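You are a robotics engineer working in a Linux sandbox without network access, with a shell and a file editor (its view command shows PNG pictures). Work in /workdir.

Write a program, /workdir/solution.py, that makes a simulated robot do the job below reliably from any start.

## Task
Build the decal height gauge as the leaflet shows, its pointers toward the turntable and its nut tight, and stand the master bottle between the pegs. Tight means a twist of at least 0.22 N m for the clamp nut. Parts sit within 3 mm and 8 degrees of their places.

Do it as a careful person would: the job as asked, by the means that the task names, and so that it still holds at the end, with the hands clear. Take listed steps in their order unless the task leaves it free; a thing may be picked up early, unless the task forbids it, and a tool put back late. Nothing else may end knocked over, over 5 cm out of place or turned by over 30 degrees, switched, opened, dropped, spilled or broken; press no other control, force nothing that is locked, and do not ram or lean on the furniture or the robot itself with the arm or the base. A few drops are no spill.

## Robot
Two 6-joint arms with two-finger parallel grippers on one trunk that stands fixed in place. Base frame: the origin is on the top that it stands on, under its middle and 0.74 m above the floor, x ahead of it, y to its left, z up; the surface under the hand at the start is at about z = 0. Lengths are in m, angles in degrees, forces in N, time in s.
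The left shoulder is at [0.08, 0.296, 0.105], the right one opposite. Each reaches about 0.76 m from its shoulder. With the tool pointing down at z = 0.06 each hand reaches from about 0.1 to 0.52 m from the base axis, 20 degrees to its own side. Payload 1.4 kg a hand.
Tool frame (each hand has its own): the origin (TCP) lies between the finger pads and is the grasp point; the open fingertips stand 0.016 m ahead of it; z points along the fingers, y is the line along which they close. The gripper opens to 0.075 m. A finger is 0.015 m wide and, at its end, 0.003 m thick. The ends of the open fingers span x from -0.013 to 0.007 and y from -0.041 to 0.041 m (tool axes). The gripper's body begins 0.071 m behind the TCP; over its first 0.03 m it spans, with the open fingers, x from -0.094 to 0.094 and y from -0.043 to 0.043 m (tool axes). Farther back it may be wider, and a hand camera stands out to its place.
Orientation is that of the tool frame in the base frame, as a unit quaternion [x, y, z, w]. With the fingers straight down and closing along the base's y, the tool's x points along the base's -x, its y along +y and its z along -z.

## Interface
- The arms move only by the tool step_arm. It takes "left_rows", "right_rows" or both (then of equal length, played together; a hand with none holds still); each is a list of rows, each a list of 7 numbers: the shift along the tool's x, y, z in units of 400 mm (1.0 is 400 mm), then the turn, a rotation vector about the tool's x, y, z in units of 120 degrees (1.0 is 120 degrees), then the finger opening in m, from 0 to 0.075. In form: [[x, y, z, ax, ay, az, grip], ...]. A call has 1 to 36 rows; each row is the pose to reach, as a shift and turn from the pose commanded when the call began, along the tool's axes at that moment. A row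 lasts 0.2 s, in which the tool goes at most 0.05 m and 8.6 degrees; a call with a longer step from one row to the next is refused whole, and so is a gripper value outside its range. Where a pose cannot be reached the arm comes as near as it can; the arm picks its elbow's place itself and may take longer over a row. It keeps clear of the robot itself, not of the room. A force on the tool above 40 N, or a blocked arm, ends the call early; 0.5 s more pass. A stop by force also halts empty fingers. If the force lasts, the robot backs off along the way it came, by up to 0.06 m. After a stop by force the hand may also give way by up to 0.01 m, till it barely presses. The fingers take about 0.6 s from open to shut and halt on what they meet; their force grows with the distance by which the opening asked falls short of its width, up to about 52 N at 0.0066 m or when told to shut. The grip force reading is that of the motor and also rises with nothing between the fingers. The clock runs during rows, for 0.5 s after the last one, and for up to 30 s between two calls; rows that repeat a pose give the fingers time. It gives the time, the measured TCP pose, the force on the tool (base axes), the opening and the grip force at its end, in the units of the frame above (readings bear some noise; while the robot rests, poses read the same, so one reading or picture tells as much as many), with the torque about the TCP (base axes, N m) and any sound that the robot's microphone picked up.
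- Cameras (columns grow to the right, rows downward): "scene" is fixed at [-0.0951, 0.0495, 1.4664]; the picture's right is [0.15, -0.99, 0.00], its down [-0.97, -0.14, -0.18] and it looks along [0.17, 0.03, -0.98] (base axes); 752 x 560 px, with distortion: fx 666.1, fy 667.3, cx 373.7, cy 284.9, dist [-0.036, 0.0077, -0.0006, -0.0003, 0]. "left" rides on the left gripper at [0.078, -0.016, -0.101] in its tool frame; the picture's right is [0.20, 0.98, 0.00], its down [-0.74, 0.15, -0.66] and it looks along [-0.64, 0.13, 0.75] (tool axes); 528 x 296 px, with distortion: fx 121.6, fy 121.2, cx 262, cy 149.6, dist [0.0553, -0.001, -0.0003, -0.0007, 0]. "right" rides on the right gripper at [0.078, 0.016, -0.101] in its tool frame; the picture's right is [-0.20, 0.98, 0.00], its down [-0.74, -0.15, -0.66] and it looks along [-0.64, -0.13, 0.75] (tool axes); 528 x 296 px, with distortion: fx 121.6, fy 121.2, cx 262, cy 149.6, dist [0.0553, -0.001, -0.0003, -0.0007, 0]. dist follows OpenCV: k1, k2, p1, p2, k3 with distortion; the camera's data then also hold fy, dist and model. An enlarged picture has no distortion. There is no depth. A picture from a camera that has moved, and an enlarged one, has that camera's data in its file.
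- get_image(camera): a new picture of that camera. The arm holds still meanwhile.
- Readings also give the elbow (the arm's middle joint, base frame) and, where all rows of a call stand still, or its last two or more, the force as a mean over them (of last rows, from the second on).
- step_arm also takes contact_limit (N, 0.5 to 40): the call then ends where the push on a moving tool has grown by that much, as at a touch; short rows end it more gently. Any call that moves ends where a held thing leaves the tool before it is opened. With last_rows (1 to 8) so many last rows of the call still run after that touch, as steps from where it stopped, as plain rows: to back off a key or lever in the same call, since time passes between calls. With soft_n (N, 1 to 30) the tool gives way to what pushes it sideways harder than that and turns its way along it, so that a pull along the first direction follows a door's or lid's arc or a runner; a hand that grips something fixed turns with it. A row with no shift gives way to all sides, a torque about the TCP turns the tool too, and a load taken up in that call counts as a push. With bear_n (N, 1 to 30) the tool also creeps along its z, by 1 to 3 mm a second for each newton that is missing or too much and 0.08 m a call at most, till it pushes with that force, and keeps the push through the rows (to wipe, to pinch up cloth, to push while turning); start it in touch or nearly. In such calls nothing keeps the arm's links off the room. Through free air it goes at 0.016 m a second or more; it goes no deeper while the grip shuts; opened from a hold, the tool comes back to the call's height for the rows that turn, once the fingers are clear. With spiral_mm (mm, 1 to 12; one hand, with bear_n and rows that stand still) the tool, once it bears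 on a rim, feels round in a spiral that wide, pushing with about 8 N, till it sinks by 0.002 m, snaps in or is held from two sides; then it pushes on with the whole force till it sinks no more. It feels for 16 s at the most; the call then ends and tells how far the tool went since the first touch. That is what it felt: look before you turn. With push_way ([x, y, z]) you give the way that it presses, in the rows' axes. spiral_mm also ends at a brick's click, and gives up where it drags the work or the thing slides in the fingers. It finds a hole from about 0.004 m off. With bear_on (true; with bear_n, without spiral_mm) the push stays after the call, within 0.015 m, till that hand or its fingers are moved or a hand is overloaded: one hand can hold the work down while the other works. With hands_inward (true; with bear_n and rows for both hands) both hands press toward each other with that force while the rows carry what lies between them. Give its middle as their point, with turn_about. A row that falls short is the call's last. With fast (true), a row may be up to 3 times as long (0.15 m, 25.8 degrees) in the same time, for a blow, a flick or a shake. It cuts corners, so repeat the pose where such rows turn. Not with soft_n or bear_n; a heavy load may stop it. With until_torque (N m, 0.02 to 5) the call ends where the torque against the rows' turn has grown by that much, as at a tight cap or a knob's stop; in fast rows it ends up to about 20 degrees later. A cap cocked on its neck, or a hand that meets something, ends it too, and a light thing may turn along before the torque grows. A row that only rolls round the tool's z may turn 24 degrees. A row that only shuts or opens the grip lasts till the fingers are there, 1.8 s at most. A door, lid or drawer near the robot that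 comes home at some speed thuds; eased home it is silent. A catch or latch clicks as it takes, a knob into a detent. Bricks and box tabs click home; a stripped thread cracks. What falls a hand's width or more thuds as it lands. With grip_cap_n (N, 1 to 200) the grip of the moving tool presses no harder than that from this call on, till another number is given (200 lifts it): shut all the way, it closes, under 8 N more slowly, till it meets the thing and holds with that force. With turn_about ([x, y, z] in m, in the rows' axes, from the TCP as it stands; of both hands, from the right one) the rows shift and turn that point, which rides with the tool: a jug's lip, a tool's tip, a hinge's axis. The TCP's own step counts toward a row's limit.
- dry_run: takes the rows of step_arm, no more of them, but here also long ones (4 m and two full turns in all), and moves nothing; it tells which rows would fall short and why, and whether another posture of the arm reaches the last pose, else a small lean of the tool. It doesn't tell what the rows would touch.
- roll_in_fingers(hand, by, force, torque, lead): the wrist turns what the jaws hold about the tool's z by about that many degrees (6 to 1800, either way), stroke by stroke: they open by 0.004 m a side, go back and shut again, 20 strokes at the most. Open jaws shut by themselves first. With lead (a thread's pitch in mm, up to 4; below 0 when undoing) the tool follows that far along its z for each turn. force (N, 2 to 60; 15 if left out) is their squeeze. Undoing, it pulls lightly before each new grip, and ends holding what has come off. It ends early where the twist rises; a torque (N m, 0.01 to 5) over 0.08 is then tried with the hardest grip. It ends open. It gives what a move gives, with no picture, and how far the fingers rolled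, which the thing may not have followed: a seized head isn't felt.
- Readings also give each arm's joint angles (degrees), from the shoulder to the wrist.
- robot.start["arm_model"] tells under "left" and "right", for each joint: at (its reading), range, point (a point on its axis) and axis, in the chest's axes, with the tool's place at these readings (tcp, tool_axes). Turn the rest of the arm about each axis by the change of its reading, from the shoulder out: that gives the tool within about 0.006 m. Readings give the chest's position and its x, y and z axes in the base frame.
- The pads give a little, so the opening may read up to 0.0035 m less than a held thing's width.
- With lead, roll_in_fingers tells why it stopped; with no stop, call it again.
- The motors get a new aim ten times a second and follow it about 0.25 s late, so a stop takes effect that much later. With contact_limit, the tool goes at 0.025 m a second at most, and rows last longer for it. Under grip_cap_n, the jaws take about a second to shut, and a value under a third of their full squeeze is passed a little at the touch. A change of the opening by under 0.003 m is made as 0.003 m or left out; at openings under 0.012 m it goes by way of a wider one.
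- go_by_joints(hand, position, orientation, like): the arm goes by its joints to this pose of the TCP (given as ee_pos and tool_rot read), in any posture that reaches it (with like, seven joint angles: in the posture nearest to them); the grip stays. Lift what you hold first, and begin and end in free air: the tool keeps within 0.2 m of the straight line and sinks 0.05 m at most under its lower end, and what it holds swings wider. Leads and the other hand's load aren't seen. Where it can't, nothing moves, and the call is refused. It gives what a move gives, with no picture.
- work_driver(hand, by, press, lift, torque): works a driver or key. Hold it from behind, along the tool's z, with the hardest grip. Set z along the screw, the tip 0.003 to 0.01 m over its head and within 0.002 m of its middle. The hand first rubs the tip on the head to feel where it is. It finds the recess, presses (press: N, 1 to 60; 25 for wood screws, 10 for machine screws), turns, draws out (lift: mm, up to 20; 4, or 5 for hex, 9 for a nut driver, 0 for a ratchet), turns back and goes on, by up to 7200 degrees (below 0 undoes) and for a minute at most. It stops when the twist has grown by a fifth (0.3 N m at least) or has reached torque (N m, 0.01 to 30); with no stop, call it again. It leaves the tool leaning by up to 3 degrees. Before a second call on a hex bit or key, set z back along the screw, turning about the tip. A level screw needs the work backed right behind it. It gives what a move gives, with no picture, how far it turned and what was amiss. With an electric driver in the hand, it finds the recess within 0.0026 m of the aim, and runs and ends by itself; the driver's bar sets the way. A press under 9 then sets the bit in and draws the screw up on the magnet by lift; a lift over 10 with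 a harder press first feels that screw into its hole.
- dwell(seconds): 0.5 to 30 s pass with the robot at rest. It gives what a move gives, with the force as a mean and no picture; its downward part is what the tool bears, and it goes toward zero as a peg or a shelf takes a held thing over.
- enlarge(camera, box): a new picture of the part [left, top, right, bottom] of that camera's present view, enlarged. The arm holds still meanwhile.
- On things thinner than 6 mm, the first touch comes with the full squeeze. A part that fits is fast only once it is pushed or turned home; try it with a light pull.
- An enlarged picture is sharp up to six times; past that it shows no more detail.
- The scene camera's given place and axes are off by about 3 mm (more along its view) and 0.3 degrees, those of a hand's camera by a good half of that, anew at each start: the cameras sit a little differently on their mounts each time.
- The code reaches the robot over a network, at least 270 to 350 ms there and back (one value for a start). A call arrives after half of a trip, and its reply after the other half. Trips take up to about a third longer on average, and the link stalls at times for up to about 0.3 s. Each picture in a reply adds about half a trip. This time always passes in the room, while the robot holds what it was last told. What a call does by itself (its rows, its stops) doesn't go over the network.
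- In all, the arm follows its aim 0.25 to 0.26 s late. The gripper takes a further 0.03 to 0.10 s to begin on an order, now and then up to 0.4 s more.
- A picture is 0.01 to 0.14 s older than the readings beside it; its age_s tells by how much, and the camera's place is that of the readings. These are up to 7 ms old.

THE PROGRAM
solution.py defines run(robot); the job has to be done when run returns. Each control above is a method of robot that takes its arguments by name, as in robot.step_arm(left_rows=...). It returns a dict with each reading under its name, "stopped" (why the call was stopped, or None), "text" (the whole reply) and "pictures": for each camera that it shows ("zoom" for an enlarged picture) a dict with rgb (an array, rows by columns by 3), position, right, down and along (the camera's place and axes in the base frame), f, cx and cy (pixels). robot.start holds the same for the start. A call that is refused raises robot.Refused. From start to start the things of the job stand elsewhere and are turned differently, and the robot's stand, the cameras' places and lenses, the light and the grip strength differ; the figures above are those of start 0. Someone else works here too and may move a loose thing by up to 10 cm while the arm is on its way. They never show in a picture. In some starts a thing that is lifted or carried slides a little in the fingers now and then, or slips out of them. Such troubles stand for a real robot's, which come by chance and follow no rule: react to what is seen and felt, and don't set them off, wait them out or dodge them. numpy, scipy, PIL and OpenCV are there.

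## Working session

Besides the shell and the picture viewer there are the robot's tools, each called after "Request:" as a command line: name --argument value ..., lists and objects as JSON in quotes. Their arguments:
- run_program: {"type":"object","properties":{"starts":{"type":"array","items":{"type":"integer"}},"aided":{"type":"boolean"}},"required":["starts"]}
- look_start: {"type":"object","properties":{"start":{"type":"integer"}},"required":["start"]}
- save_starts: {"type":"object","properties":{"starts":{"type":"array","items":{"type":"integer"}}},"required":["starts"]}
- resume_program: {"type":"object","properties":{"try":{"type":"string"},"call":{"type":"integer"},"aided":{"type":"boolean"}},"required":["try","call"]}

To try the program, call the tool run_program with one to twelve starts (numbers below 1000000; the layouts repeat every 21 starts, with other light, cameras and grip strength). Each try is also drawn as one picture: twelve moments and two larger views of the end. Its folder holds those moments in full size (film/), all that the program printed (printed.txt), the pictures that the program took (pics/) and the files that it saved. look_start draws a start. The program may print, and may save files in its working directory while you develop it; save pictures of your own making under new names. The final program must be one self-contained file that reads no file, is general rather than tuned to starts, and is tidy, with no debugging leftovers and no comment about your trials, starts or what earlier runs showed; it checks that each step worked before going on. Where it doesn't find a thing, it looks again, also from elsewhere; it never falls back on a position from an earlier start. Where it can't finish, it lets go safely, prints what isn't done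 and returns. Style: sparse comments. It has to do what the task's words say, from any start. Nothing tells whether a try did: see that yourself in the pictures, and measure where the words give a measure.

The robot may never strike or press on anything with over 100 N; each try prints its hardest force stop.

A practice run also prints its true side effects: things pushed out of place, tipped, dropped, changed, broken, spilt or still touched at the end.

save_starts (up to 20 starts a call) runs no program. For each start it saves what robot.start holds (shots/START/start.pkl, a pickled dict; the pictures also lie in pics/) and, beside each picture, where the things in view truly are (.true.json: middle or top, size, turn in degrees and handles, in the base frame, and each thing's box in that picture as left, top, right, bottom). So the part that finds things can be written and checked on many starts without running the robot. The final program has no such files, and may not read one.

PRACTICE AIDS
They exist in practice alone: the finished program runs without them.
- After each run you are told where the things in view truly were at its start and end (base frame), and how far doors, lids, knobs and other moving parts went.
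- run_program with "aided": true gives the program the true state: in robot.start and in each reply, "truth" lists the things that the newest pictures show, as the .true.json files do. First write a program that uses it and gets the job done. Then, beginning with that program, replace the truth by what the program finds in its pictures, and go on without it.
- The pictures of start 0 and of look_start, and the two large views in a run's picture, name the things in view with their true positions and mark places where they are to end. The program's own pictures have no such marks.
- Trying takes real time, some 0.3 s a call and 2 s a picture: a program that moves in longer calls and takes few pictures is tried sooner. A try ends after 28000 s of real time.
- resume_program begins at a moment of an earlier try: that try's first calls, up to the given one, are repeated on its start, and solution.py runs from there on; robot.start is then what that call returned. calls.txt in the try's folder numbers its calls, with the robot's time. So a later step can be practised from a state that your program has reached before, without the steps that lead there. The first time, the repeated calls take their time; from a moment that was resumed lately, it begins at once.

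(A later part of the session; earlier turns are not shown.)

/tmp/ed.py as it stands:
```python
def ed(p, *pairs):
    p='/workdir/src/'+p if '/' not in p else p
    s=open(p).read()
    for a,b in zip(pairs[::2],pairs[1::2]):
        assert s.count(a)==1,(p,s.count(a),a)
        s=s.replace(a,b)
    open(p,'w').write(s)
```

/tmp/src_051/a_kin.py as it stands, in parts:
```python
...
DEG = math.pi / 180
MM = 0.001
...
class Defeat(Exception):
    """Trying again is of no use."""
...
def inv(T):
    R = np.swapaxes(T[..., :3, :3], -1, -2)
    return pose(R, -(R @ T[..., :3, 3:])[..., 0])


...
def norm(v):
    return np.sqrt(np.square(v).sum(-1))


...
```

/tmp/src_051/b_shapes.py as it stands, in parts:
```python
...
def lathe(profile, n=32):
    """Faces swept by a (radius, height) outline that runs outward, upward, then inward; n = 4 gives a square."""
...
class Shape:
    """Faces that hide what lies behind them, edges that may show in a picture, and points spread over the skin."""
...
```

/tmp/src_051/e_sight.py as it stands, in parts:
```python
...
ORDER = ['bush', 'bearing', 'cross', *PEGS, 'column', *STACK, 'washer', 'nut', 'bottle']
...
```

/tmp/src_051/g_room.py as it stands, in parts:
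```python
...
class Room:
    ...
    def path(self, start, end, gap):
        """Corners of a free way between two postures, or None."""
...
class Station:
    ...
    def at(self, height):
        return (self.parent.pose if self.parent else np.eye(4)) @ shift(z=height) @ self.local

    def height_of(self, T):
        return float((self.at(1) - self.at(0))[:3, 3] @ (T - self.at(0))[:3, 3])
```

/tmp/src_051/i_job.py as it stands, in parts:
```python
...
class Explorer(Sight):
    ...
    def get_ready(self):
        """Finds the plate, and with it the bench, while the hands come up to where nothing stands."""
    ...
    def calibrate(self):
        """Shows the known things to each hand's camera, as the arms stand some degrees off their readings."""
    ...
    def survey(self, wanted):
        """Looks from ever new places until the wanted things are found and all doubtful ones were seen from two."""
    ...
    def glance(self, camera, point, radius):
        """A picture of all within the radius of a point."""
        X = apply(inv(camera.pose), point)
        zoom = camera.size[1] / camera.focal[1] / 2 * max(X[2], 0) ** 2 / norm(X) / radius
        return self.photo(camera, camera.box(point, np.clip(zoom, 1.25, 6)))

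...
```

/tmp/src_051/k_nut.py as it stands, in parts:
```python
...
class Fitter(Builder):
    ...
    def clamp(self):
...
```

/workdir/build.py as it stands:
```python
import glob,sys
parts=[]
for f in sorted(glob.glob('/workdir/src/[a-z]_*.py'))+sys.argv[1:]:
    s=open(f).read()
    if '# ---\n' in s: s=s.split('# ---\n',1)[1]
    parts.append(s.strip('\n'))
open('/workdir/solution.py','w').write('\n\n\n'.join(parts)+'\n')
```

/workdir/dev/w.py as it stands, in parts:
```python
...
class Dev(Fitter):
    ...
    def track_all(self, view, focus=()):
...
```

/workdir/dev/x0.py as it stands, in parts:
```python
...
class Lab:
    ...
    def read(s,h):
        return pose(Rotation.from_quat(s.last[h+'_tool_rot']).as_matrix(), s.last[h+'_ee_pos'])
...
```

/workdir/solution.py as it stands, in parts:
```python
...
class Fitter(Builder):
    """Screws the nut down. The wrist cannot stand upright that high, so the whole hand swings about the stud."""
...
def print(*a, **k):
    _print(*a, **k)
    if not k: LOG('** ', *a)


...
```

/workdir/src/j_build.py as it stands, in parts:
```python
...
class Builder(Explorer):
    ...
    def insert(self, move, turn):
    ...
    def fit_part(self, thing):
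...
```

```bash
cd /workdir; sed -n 275,440p src/j_build.py; echo -------; cat src/k_nut.py
```

```text
                return
            arm.glide(seat @ spin(-error) @ inv(seat) @ arm.aimed_pose, 0.01, free=False)
            self.turn_cross(cross.local @ spin(-error))

    def release(self, move, turn):
        arm, station, thing = move.arm, move.station, move.arm.load
        T = thing.pose
        arm.set_grip(move.place.opening)
        arm.load, arm.payload = None, 0.0
        if station.parent:
            self.put_on(thing, station, station.local)
        else:
            self.settle(thing, shift(*(T - station.local)[:2, 3]) @ station.local @ spin(yaw_of(turn)), 2)

    @staticmethod
    def put_on(thing, station, local):
        turnable = bool(thing.kind.folds)
        sigma = spread((2.5, 2.5, 0.3), (0.2, 0.2, 0)) if thing.name == 'bottle' else spread((0.5, 0.5, 2), (0.7, 0.7, 1.2 * turnable))
        thing.attach(station.parent, local, sigma)
        thing.known, thing.misses, thing.play = True, 0, spread((1, 1, 6), (3, 3, 5 * turnable))

    def leave(self, arm):
        """Takes a hand straight back to where it left the free air."""
        if arm.exit is not None:
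            way_out, arm.exit = arm.exit, None
            arm.glide(way_out, free=False) if arm.load else arm.follow([arm.line(way_out, 12)], pace=0.4)

    def accept(self, thing):
        """Takes a part as fitted if it sits level, centred and all the way down."""
        station, turnable = self.seats[thing.name], bool(thing.kind.folds)
        height, miss = station.height_of(thing.pose), inv(station.at(0)) @ thing.pose
        centred = thing.name != 'bottle' or norm(miss[:2, 3]) < 2 * MM
        if height < 3 * MM and norm(miss[:2, 2]) < 6 * DEG and centred:
            thing.attach(station.parent, shift(z=-height * (thing.name != 'nut')) @ thing.local,
                         spread((0.3, 0.3, 0.15), (0.2, 0.2, 0.8 * turnable)))
            thing.placed, thing.play = True, spread(0.3, (0.5, 0.5, 4 * turnable))

    def find_on_seat(self, view, thing, least):
        """Searches the whole way onto its seat for a part, as it may have stuck there."""
        station, screens = self.seats[thing.name], self.screens(view, thing)
        best = max((self.judge(view, thing, station.at(z), screens, True) for z in np.arange(0, station.depth + 0.004, 0.004)),
                   key=lambda sighting: sighting.score)
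        if best.score > least:
            self.put_on(thing, station, inv(station.parent.pose) @ best.pose @ twist(best.fit.motion))
            self.accept(thing)
        return best.score > least

    def find(self, view, thing, *where):
        due = thing.trace is not None and thing.name == next((name for name in ORDER if not self.things[name].placed), None)
        return 1.0 if due and self.find_on_seat(view, thing, 0.55) else super().find(view, thing, *where)

    def check_seat(self, arm, thing, seen=()):
        """Looks whether a part that was let go at its seat sits there; else, how far it got."""
        station = self.seats[thing.name]
        self.jostle(station)
        seen = [*seen, *(self.view_bottle(arm) if thing.name == 'bottle' else ())]
        if any([*seen, *self.look(arm, [thing], station.at(0.01)[:3, 3], min(thing.kind.shape.radius, 0.05) + 0.02)]):
            self.accept(thing)
        else:
            view = self.glance(arm.camera, station.at(station.depth / 2)[:3, 3], 0.03 + station.depth / 2 + thing.kind.height)
            thing.known = False
            self.track_all(view)
            if not self.find_on_seat(view, thing, 0.4):
                self.settle(thing, station.at(0), 30)
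                thing.misses = 1
        if not thing.placed:
            raise Trouble(f'the {thing.name} is not on its seat')

    def place(self, move):
        arm, station, thing = move.arm, move.station, move.arm.load
        turn = move.place.tool @ inv(move.pick.tool)
        last = station is self.seats['bottle']
        aside = self.plate.pose[:3, 0] * 0.02 * last
        self.travel(arm, arm.solve(self.tool_for(arm, shift(*aside) @ station.at(move.place.rise) @ turn)))
        if thing.name == 'column' or last:
            points = station.at(np.array([0.02, 0.04, 0.06]))[:, :3, 3]
            self.go_to_any(arm.other, self.viewpoint(self.room(arm.other), points, 10.0, np.column_stack(arm.hull(arm.frames))))
        try:
            self.insert(move, turn)
            if thing.name in PEGS and station.parent:
                self.square_cross(arm)
            if last:
                self.centre_bottle(arm, turn)
        finally:
            arm.exit = shift(z=move.place.rise - station.height_of(thing.pose)) @ arm.pose
        self.release(move, turn)
        seen = self.look(arm, [thing], station.at(0.01)[:3, 3], min(thing.kind.shape.radius, 0.05) + 0.02)
        self.leave(arm)
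        if station.parent:
            self.check_seat(arm, thing, seen)
        if thing.placed and thing.name == PEGS[-1] and abs(self.cross_error(arm)) > 4.5 * DEG:
            thing.placed = False
            raise Trouble('the cross has turned')

    def put_down(self, arm):
        """Puts what a hand holds on a free place of the bench; if need be, a low part on one edge."""
        thing, kind, room, moves = arm.load, arm.load.kind, Room(self, arm), []
        key, held = (grip(arm.span / MM, 0), 0), Stance(0.0, inv(thing.local))
        pitches = (-8, 8, -16, 16, -26, 26) if kind.height < 2 * kind.grips[0].width else ()
        for rest, pitch in [(rest, 0) for rest in kind.rests] + [(np.eye(4), pitch) for pitch in pitches]:
            tool, stations = held.tool @ slip(0, 0, pitch * DEG), free_stations(self, room, thing, rest)
            dip = max(0.0, -apply(tool @ thing.local, kind.shape.a)[:, 2].min()) if pitch else 0.0
            for station, places in zip(stations, stances(room, kind, stations, {key: tool}, uneven=0.6)):
                for place in places.values():
                    cost = place.cost + 5 * (not stands(rest)) + abs(pitch) / 2
                    moves.append(Move(cost, arm, key[0], held, place._replace(short=dip), Station(station.local, None, dip)))
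        if not moves:
            raise Trouble(f'no place to put the {thing.name} down')
        self.place(cheapest(moves))

    def regain(self, arm):
        """After a mishap: gets the hand free and finds out what became of the part that it held."""
        thing = arm.load
        if thing is None or arm.holds:
            return self.leave(arm)
        station, T = self.seats[thing.name], thing.pose
        arm.load, arm.payload = None, 0.0
        arm.set_grip(arm.span + 2 * SPARE)
        self.settle(thing, T, 30)
        thing.misses = 1
        self.leave(arm)
        if (station.parent.placed or station.parent is self.plate) and norm((T - station.at(0))[:2, 3]) < 0.008:
            self.put_on(thing, station, station.local)
            self.check_seat(arm, thing)

    def find_again(self, thing):
        """Makes sure that a part, and all that stands tall and loose, is where it is believed to be."""
        self.catch_up()
        for other in self.known():
            if other is thing or other.name in ('bottle', 'column') and not other.placed:
                self.track_all(self.glance(self.scene, other.middle, 0.2))
        self.catch_up()
        self.survey([other for other in self.missing() if other is thing or other.kind.height > 0.03])
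        self.survey([thing])
        if not thing.known:
            raise Defeat(f'the {thing.name} is nowhere to be seen')

    def source_of(self, thing):
        T, seat = thing.pose, self.seats[thing.name]
        if thing.parent:
            return Station(T, None, max(seat.depth - seat.height_of(T), 0.0), seat.threaded)
        depths = [fixture.kind.height - T[2, 3] for fixture in map(self.things.get, ('rack', 'holder'))
                  if fixture.known and clearance(T[:3, 3] + MM * EZ, fixture.pose, fixture.kind.solids) < 0]
        return Station(T, None, max(depths, default=0.0))

    def next_step(self, thing):
        """The part to handle next for the sake of this one, and how: itself, or one that is in its way."""
        source, seat = self.source_of(thing), self.seats[thing.name]
        step = Planner(self, thing, source).plan(seat)
        if thing.kind.two_sided and not stands(thing.pose):
            flipped = Station(thing.pose @ shift(z=thing.kind.height) @ spin(math.pi, 0))
            other = Planner(self, thing, flipped).plan(seat)
            if other.cost < step.cost:
                self.settle(thing, flipped.local, 3)
                source, step = flipped, other
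        near = [other for other in self.known() if other.name in ORDER and other.parent is None and other is not thing
                and min(norm((other.middle - T[:3, 3])[:2]) for T in (thing.pose, seat.at(0))) < 0.08 + 1.2 * other.kind.height]
        near.sort(key=lambda other: -other.kind.height)
        for count, other in enumerate(near if step.cost > 12 else (), 1):
            if Planner(self, thing, source, near[:count]).plan(seat).cost < step.cost - 5:
                aside = Planner(self, other, self.source_of(other)).move_aside()
                if aside.cost < 10:
                    return other, aside
        if step.cost == math.inf:
            for other in (thing, *near):
                other.witness = self.scene.pose[:3, 3] if other.parent is None else None
-------
from j_build import *
# ---
TWIST = 0.42  # N m beyond the joints' friction; well over what counts as tight.
NUT_GAP = 0.052


class Fitter(Builder):
    """Screws the nut down. The wrist cannot stand upright that high, so the whole hand swings about the stud."""

    def widest_swing(self, nut):
        """The arm, its grasp and the turns about the stud, clockwise, of the longest free stroke."""
        yaws, swings = np.arange(360, -360, -6) * DEG, []
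        for arm in self.arms:
            room = Room(self, arm, alone=True)
            for (hold, tilt), tool in grasps(nut.kind, np.eye(4)).items():
                angles = arm.solve(self.home.at(0.01) @ spin(yaws) @ tool)
                free = (arm.leeway(angles) > 5 * DEG) & (np.abs(angles[:, 4]) < 60 * DEG) & (0 < tilt < 55 * DEG)
                if free.any():
                    free[free] = room.gaps(angles[free], NUT_GAP, None, True) > 0.003
                steps = np.flatnonzero(free)
                stroke = max(np.split(steps, np.flatnonzero(np.diff(steps) > 1) + 1), key=len)
                if len(stroke) > 7:
                    swings.append((len(stroke) - 15 * norm(nut.middle - arm.origin[:3, 3]) - 3 * tilt, arm, tool, yaws[stroke]))
        if not swings:
            raise Trouble('no hand can turn the nut')
        return max(swings, key=lambda swing: swing[0])[1:]

    @staticmethod
    def twist_on(arm):
        """The clockwise torque about the stud that the motors read."""
        force, torque = (np.array(arm.reply[arm.hand + key]) for key in ('_force', '_ft_torque'))
        return torque[2] - np.cross(arm.pose[:3, :3] @ PAD, force)[2]

    def tighten(self):
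        nut, heights, idle = self.things['nut'], [], []
        arm, tool, yaws = self.widest_swing(nut)

        def poses(yaw, above=0.0):
            return self.home.at(self.home.height_of(nut.pose) + above) @ spin(yaw) @ tool @ inv(arm.fingers.local)

        def turned():
            return middle + wrap(yaw_of(inv(self.home.at(0) @ spin(middle)) @ arm.fingers.pose @ inv(tool)))

        def swing(to, grip, press=0.0, **options):
            shares = np.linspace(0, 1, int(abs(to - turned()) / (6.2 * DEG)) + 2)
            return arm.sweep(arm.solve(poses(turned() + (to - turned()) * shares, -press * shares)), grip, **options)

        def measure():
            nut.loosen(spread((0.1, 0.1, 0.7), (0.3, 0.3, 0)))
            if self.look(arm, [nut], nut.middle - [0, 0, 0.005], 0.03)[0]:
                heights.append(self.home.height_of(nut.pose))

        def inch_on():
            """Turns on in small steps; True once the twist is reached."""
            friction = np.clip(np.median(idle), 0.08, 0.25) if idle else 0.15
            for yaw in np.arange(turned() - 4 * DEG, yaws[-1], -4 * DEG):
                arm.play(arm.aims_for(arm.solve(poses(np.full(2, yaw)))))
                if self.twist_on(arm) > friction + TWIST:
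                    return True
            return False

        middle, arm.span = yaws.mean(), nut.kind.grips[0].width
        self.park(arm.other, arm.solve(poses(yaws[::3], 0.02)))
        self.travel(arm, arm.solve(poses(middle, 0.025)), NUT_GAP)
        self.look(arm, [nut], nut.middle, 0.05)
        arm.exit = poses(middle, 0.025)
        arm.glide(poses(middle))
        for stroke in range(20 + int(4 * math.pi * THREAD / 0.00125 / np.ptp(yaws))):
            swing(yaws[0], NUT_GAP)
            measure()
            stalled = len(heights) > 3 and heights[-4] - heights[-1] < 0.3 * MM
            free = swing(yaws[-1], 0.0, 0.005 if stalled else 0.002, until_torque=0.25)
            if not arm.holds:
                raise Trouble('the fingers missed the nut')
            if free:
                idle.append(self.twist_on(arm))
            elif inch_on():
                if self.home.height_of(nut.pose) < 1.5 * MM:
                    break
                swing(yaws[0], 0.0)
        else:
            raise Trouble('the nut does not come tight')
        twist = self.twist_on(arm)
        # Tightening drags the column and its pointers to the end of their play; this brings them back.
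        swing(turned() + 3.5 * DEG, 0.0)
        arm.set_grip(NUT_GAP)
        swing(middle, NUT_GAP)
        self.leave(arm)
        self.tight = True
        print(f'nut tightened; the motors read {twist:.2f} N m')

    def clamp(self):
        for attempt in range(3):
            try:
                return self.tighten()
            except Trouble as trouble:
                print(trouble)
                for arm in self.arms:
                    if arm.exit is not None:
                        arm.set_grip(NUT_GAP)
                        self.leave(arm)
        raise Defeat('the nut could not be tightened')

    def build(self):
        if not self.plate.known:
            self.get_ready()
            self.calibrate()
            self.survey([self.things[name] for name in ORDER + ['leaflet']])
        for name in ORDER:
            if name == 'bottle' and not self.tight:
                self.clamp()
            if not self.things[name].placed:
                self.fit_part(self.things[name])

    def stand_back(self):
        for arm in self.arms:
            try:
                self.leave(arm)
                if arm.load:
                    self.put_down(arm)
            except Trouble as trouble:
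                print(trouble)
            if not arm.load and self.plate.known:
                self.park(arm)


def run(robot):
    fitter = Fitter(robot)
    try:
        fitter.build()
    except (Trouble, Defeat, robot.Refused) as trouble:
        print(trouble)
    fitter.stand_back()
    undone = [name for name in ORDER if not fitter.things[name].placed] + ['tightening the nut'] * (not fitter.tight)
    print('not done: ' + ', '.join(undone) if undone else 'done')
```

```bash
cd /workdir; diff /tmp/src_051/j_build.py src/j_build.py; diff -rq /tmp/src_051 src; grep -n "bottle" src/*.py | grep -v j_build
```

```text
183a184,200
>     def view_bottle(self, arm):
>         """The hand at its cap hardly sees where the bottle's foot is; the other cameras do."""
>         views = (arm.other.camera, 0.09, 0.2), (self.scene, 0.08, 0.13), (arm.other.camera, 0.04, 0.1)
>         return [self.track_all(self.glance(camera, self.seats['bottle'].at(height)[:3, 3], radius), [self.things['bottle']])[0]
>                 for camera, height, radius in views]
> 
>     def centre_bottle(self, arm, turn):
>         """The pegs leave the bottle more play than its place allows."""
>         station, bottle = self.seats['bottle'], arm.load
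>         for allowed in (1.0, 1.2, 1.4, 1.6):
>             self.look(arm, [bottle], station.at(0.06)[:3, 3], 0.2)
>             self.view_bottle(arm)
>             if norm((inv(station.at(0)) @ bottle.pose)[:2, 3]) < allowed * MM:
>                 return
>             arm.glide(self.tool_for(arm, station.at(0.005) @ turn))
>             self.sink(arm, station, turn, -MM)
> 
193a211,212
>             if attempt and station is self.seats['bottle']:
>                 self.view_bottle(arm)
273c292,293
<         thing.attach(station.parent, local, spread((0.5, 0.5, 2), (0.7, 0.7, 1.2 * turnable)))
---
>         sigma = spread((2.5, 2.5, 0.3), (0.2, 0.2, 0)) if thing.name == 'bottle' else spread((0.5, 0.5, 2), (0.7, 0.7, 1.2 * turnable))
>         thing.attach(station.parent, local, sigma)
283c303
<         """Takes a part as fitted if it sits level and all the way down."""
---
>         """Takes a part as fitted if it sits level, centred and all the way down."""
285,286c305,307
<         height = station.height_of(thing.pose)
<         if height < 3 * MM and norm((inv(station.at(0)) @ thing.pose)[:2, 2]) < 6 * DEG:
---
>         height, miss = station.height_of(thing.pose), inv(station.at(0)) @ thing.pose
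>         centred = thing.name != 'bottle' or norm(miss[:2, 3]) < 2 * MM
>         if height < 3 * MM and norm(miss[:2, 2]) < 6 * DEG and centred:
308a330
>         seen = [*seen, *(self.view_bottle(arm) if thing.name == 'bottle' else ())]
324c346,347
<         aside = self.plate.pose[:3, 0] * 0.02 * (station is self.seats['bottle'])
---
>         last = station is self.seats['bottle']
>         aside = self.plate.pose[:3, 0] * 0.02 * last
326c349
<         if thing.name == 'column':
---
>         if thing.name == 'column' or last:
332a356,357
>             if last:
>                 self.centre_bottle(arm, turn)
Files /tmp/src_051/j_build.py and src/j_build.py differ
src/a_kin.py:1:"""Builds the decal height gauge and stands the master bottle on its turntable."""
src/b_shapes.py:129:    bottle = Shape(lathe([(0, 0), (31.5, 0), (33.3, 3), (35.6, 40), (39.7, 120), (40.6, 148), (39.3, 160), (35.3, 168),
src/b_shapes.py:142:        'bottle': Kind(bottle, 'red', (0, 0, 130, 55), [drum(36, 0, 45), drum(40.6, 45, 168), drum(33, 168, 176), drum(16.6, 176, 208)],
src/e_sight.py:5:ORDER = ['bush', 'bearing', 'cross', *PEGS, 'column', *STACK, 'washer', 'nut', 'bottle']
src/i_job.py:3:LARGEST_FIRST = ['plate', 'leaflet', 'bottle', 'rack', 'holder', *STACK[1::2], *STACK[::2], 'bush', 'cross', 'nut',
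src/i_job.py:58:            if thing.name in ('leaflet', 'bottle'):
src/k_nut.py:110:            if name == 'bottle' and not self.tight:
```

```bash
cd /workdir && python - <<'EOF'
import sys
sys.path.insert(0,'/tmp')
from ed import ed
ed('b_shapes.py', """    bottle = Shape(lathe([(0, 0), (31.5, 0), (33.3, 3), (35.6, 40), (39.7, 120), (40.6, 148), (39.3, 160), (35.3, 168),
                          (31, 171.7), (26, 174.3), (16.6, 178.3), (16.6, 207.5), (0, 207.5)], 40))
""", """    bottle = Shape(lathe([(0, 0), (30.2, 0), (33.3, 1.9), (36.3, 40), (40.1, 120), (40.6, 148.2), (39.2, 160.7), (35, 168.6),
                          (29.9, 171.6), (24.4, 173.9), (16.6, 179.1), (16.6, 207.3), (0, 207.3)], 40))
""")
ed('j_build.py', """        views = (arm.other.camera, 0.09, 0.2), (self.scene, 0.08, 0.13), (arm.other.camera, 0.04, 0.1)
        return [self.track_all(self.glance(camera, self.seats['bottle'].at(height)[:3, 3], radius), [self.things['bottle']])[0]
                for camera, height, radius in views]
""", """        middle = self.seats['bottle'].at(0.09)[:3, 3]
        return [self.track_all(self.glance(camera, middle, radius), [self.things['bottle']])[0]
                for camera, radius in ((arm.other.camera, 0.2), (self.scene, 0.14))]

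    def off_middle(self, bottle):
        return norm((inv(self.seats['bottle'].at(0)) @ bottle.pose)[:2, 3])
""",
"""        for allowed in (1.0, 1.2, 1.4, 1.6):
""", """        for allowed in (1.1, 1.4, 1.7):
""",
"""            if norm((inv(station.at(0)) @ bottle.pose)[:2, 3]) < allowed * MM:
""", """            if self.off_middle(bottle) < allowed * MM:
""",
'''        """Takes a part as fitted if it sits level, centred and all the way down."""
''', '''        """Takes a part as fitted if it sits level and all the way down."""
''',
"""        height, miss = station.height_of(thing.pose), inv(station.at(0)) @ thing.pose
        centred = thing.name != 'bottle' or norm(miss[:2, 3]) < 2 * MM
        if height < 3 * MM and norm(miss[:2, 2]) < 6 * DEG and centred:
""", """        height = station.height_of(thing.pose)
        if height < 3 * MM and norm((inv(station.at(0)) @ thing.pose)[:2, 2]) < 6 * DEG:
""")
ed('k_nut.py', """    def build(self):
        if not self.plate.known:
            self.get_ready()
            self.calibrate()
            self.survey([self.things[name] for name in ORDER + ['leaflet']])
        for name in ORDER:
            if name == 'bottle' and not self.tight:
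                self.clamp()
            if not self.things[name].placed:
                self.fit_part(self.things[name])
""", """    def stand_bottle(self):
        bottle = self.things['bottle']
        for allowed in (2.1, 2.4, 2.7, 3.0):
            self.fit_part(bottle)
            if self.off_middle(bottle) < allowed * MM:
                return
            bottle.placed = False
        raise Defeat('the bottle stands off the middle of the cross')

    def build(self):
        if not self.plate.known:
            self.get_ready()
            self.calibrate()
            self.survey([self.things[name] for name in ORDER + ['leaflet']])
        for name in ORDER[:-1]:
            if not self.things[name].placed:
                self.fit_part(self.things[name])
        if not self.tight:
            self.clamp()
        self.stand_bottle()
""")
EOF
cat /tmp/ed.py; git status 2>/dev/null | head -3; sed -n 1,200p src/i_job.py
```

```text
def ed(p, *pairs):
    p='/workdir/src/'+p if '/' not in p else p
    s=open(p).read()
    for a,b in zip(pairs[::2],pairs[1::2]):
        assert s.count(a)==1,(p,s.count(a),a)
        s=s.replace(a,b)
    open(p,'w').write(s)
from h_plan import *
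# ---
LARGEST_FIRST = ['plate', 'leaflet', 'bottle', 'rack', 'holder', *STACK[1::2], *STACK[::2], 'bush', 'cross', 'nut',
                 'bearing', 'washer', 'column', *PEGS]


class Explorer(Sight):
    """Moves the arms about to see things."""

    def __init__(self, robot):
        super().__init__(robot, Arm)
        self.arms[0].other, self.arms[1].other = self.arms[::-1]

    def missing(self):
        return [self.things[name] for name in LARGEST_FIRST if not self.things[name].known]

    def doubtful(self):
        return [thing for thing in self.known() if thing.witness is not None]

    def room(self, arm):
        """An arm's room; whatever has not been found for sure may stand anywhere."""
        unsure = self.missing() + self.doubtful()
        return Room(self, arm, max((thing.kind.height for thing in unsure if thing.name != 'holder'), default=0))

    def travel(self, arm, angles, grip=None):
        gap = arm.gap if grip is None else max(arm.gap, grip)
        corners = self.room(arm).path(arm.angles, angles, gap) if arm.leeway(angles) > -DEG else None
        if corners is None:
            raise Trouble(f'no free way for the {arm.hand} arm')
        legs = [np.linspace(a, b, 25) for a, b in zip(corners, corners[1:])]
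        if not arm.follow(legs, grip):
            way = np.vstack(legs)
            off = norm(way - arm.angles)
            if off.min() < 25 * DEG and (arm.holds or not arm.load):
                arm.follow([np.vstack([arm.angles, way[off.argmin()::-1]])])
            raise Trouble(f'the {arm.hand} arm was stopped on its way')
        if not arm.sure:
            arm.take_aim()

    def raise_hand(self, arm, height):
        """Takes a hand straight up, leaning it only as far as its wrist needs to."""
        T, side, lean, path = links(arm.aim)[5], turns(2, arm.aim[0])[:, 1], 0.0, [arm.aim]
        for z in np.linspace(T[2, 3], max(T[2, 3], height - arm.origin[2, 3]), 11)[1:]:
            while lean < 1.5:
                q = solve_joints(pose(rot(-lean * side) @ T[:3, :3], (*T[:2, 3], z)))
                if q[3] < max(84 * DEG, arm.aim[3] + 1e-3):
                    path.append(q)
                    break
                lean += 0.5 * DEG
        arm.play(paced(np.array(path), 0.7))
        arm.take_aim()

    def bench_cells(self):
        cells = apply(self.plate.pose, ground(BENCH.mean(0), (BENCH[1] - BENCH[0]) / 2 - 0.015, 0.03, 0.015).reshape(-1, 3))
        reach = np.array([norm(cells - arm.origin[:3, 3]) for arm in self.arms]).min(0)
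        cells = cells[(reach < 0.75) & (reach > 0.11) & (norm(cells) > 0.06)]
        for thing in self.known():
            if thing.name in ('leaflet', 'bottle'):
                cells = cells[clearance(cells, thing.pose, thing.kind.solids) > 0.005]
        return cells

    def in_sight(self, view, points):
        X = apply(inv(view.camera.pose), points)
        seen = view.shows(X) & (norm(X) < 1.7 * MM * view.f * (1 if view.camera is self.scene else 0.9))
        screens = self.screens(view)
        screens.radii = screens.radii + 0.012
        seen[seen] = ~screens.hide(X[seen])
        return seen

    def viewpoint(self, room, points, hand_worth, busy=None):
        """Free postures that leave most of the points open to the scene camera, or show them to the hand's."""
        arm, eye = room.arm, self.scene.pose[:3, 3]
        tries = self.dice.uniform(*np.array([(-110, -28, -45, 15, -35, -100), (110, 30, 30, 82, 35, 100)]) * DEG, (1000, 6))
        if not hand_worth:
            tries[:, 4:] = 0
        tries = tries[room.gaps(tries, OPEN, None, True) > 0.028]
        if busy is not None and len(tries):
            apart = np.minimum(room.apart(arm.root.pose @ links(tries), busy), 0.08)
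            tries = tries[apart > apart.max() - 0.008]
        tries = tries[:120]
        frames = arm.root.pose @ links(tries)
        X, big = points - eye, arm.radii > 0.018
        fixed = Screens([(thing.kind.shape, shift(*-eye) @ thing.pose) for thing in self.known() if thing.kind.height > 0.1],
                        room.balls[:, :3] - eye, room.balls[:, 3])
        clear, worth = ~fixed.hide(X), []
        for F, balls, angles in zip(frames, arm.balls(frames), tries):
            gain = 1.0 * (clear & ~Screens.crossed(X, balls[big] - eye, arm.radii[big] + 0.02).any(1))
            Y = apply(inv(F[5] @ arm.camera.local), points)
            behind_hand = (np.abs(Y[:, 0]) < 0.7 * Y[:, 2]) & (Y[:, 1] > 0)
            shown = (np.abs(Y[:, :2]) < Y[:, 2:] * [1.4, 0.85]).all(1) & (norm(Y) < 0.5) & ~behind_hand
            crowding = max(0.0, 0.3 - F[5, 1, 3] * arm.side) + max(0.0, 0.25 - norm(F[5, :3, 3] - self.plate.middle))
            worth.append(np.maximum(gain, hand_worth * shown).mean() - 0.02 * abs(angles[0]) - crowding * (not hand_worth))
        return tries[np.argsort(worth)[::-1][:4]]

    def go_to_any(self, arm, postures):
        for angles in postures:
            try:
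                self.travel(arm, angles)
                return True
            except Trouble:
                continue
        return False

    def inspect(self, camera, lying):
        view = self.panorama(camera)
        self.track_all(view)
        if self.plate.known and not self.things['bush'].placed and self.way_round(view, self.plate.pose) < 0:
            self.plate.rest = self.plate.rest @ spin(math.pi)
        if camera.bench is None:
            self.learn_bench(view)
        for thing in map(self.things.get, LARGEST_FIRST if camera.bench is not None else ()):
            like_paper = thing.kind.colour in ('white', 'steel', 'mirror') and not self.things['leaflet'].known
            if not thing.known and not like_paper and (self.plate.known or thing is self.plate):
                if 0 < self.find(view, thing, lying) < (0.65 if stands(thing.pose) else 0.75) and thing.name in ORDER:
                    thing.witness = camera.pose[:3, 3]
        return view

    def get_ready(self):
        """Finds the plate, and with it the bench, while the hands come up to where nothing stands."""
        self.inspect(self.scene, 0)
        for arm in self.arms:
            if not self.plate.known:
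                self.inspect(arm.camera, 0)
            self.raise_hand(arm, 0.31)
        self.inspect(self.scene, 0)
        for swing, roll in itertools.product((0, 35, -35), (100, 0, -100)):
            for arm in self.arms:
                if not self.plate.known:
                    posture = np.array([swing * arm.side, -22, -10, 80, 0, roll * arm.side]) * DEG
                    arm.follow([np.linspace(arm.angles, posture, 20)], contact_limit=12)
                    self.inspect(arm.camera, 0)
            if not self.plate.known:
                self.inspect(self.scene, 0)
        if not self.plate.known:
            raise Defeat('the base plate is nowhere to be seen')

    def calibrate(self):
        """Shows the known things to each hand's camera, as the arms stand some degrees off their readings."""
        for turn in range(2):
            for arm in self.arms:
                points = [thing.middle for thing in self.known()] + list(apply(self.plate.pose, self.plate.kind.shape.skin[::16]))
                self.go_to_any(arm, self.viewpoint(self.room(arm), np.array(points), 10.0))
                self.inspect(arm.camera, 0)
                self.park(arm)

    def survey(self, wanted):
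        """Looks from ever new places until the wanted things are found and all doubtful ones were seen from two."""
        cells = self.bench_cells()
        unseen = np.ones(len(cells), bool)
        for turn in range(8):
            found = all(thing.known for thing in wanted)
            if found and (turn > 3 or not self.doubtful()):
                break
            if unseen.mean() < 0.02:
                unseen[:] = True
            for thing in self.missing() if turn == 4 else ():
                thing.refuted = []
            points = np.array([thing.middle for thing in self.doubtful()]) if found else cells[unseen]
            for thing in wanted if turn in (2, 3) else ():
                if not thing.known and thing.trace is not None:
                    points = cells[np.argsort(norm(cells - thing.trace))[:len(cells) * (turn - 1) // 12]]
            for arm in self.arms:
                self.go_to_any(arm, self.viewpoint(self.room(arm), points, 2.0 if found or turn > 1 else 0.5))
            for camera in (self.scene, *(arm.camera for arm in self.arms)):
                if self.missing() or self.doubtful():
                    view = self.inspect(camera, 0.62 if turn < 1 else 0.52)
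                    unseen &= ~self.in_sight(view, cells) | (turn > 1 and camera is self.scene)
        for thing in self.doubtful():
            thing.witness = None

    def park(self, arm, postures=()):
        """Takes an arm out of the scene camera's way and out of that of the other arm in these postures."""
        room, other = self.room(arm), arm.other
        busy = np.vstack([np.column_stack(other.hull(other.root.pose @ links(angles)))
                          for angles in (other.angles, *postures) if np.isfinite(angles).all()])
        clear = min(room.gaps(arm.angles[None], OPEN, None, True)[0], room.apart(arm.frames[None], busy)[0] - 0.02) > 0.02
        if arm.parked and clear:
            return
        points = [thing.middle + [0, 0, 0.03] for thing in self.known() if thing.name in ORDER and not thing.placed]
        points += list(apply(self.plate.pose, [(x, 0, z) for x in (-0.07, 0.04) for z in (0.04, 0.1, 0.16, 0.22)]))
        arm.parked = self.go_to_any(arm, self.viewpoint(room, np.array(points), 0, busy))
        if len(postures) and not (arm.parked or clear):
            raise Trouble(f'the {arm.hand} arm cannot get out of the way')

    def glance(self, camera, point, radius):
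        """A picture of all within the radius of a point."""
        X = apply(inv(camera.pose), point)
        zoom = camera.size[1] / camera.focal[1] / 2 * max(X[2], 0) ** 2 / norm(X) / radius
        return self.photo(camera, camera.box(point, np.clip(zoom, 1.25, 6)))

    def look(self, arm, focus, point, radius):
        view = self.glance(arm.camera, point, radius)
        if not arm.load:
            self.track_fingers(view, arm)
        return self.track_all(view, focus)

    def look_for(self, thing, near):
        """Searches about a place for a thing that is not where it was."""
        thing.known, thing.trace = False, np.array([*near[:2], 0.02])
        hands = [arm.camera for arm in self.arms]
```

```bash
cd /workdir && python build.py && python -c "
import solution, ast, builtins
src=open('solution.py').read()
print(len(src.splitlines()), max(len(l) for l in src.splitlines()))
print([n for n in ('pickle','open(','SHORT','LOG','truth') if n in src])
print(solution.ORDER, solution.Fitter.off_middle, solution.Fitter.stand_bottle)
"; python -m pyflakes solution.py 2>&1 | head; rm -rf __pycache__; cp -r src /tmp/src_053; cp solution.py /tmp/solution_053.py
```

```text
2551 151
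[]
['bush', 'bearing', 'cross', 'peg 1', 'peg 2', 'peg 3', 'peg 4', 'column', 'yellow spacer', 'yellow pointer', 'green spacer', 'green pointer', 'orange spacer', 'orange pointer', 'purple spacer', 'purple pointer', 'washer', 'nut', 'bottle'] <function Builder.off_middle at 0x7fa23d121080> <function Fitter.stand_bottle at 0x7fa23d122160>
python3.13: No module named pyflakes
```

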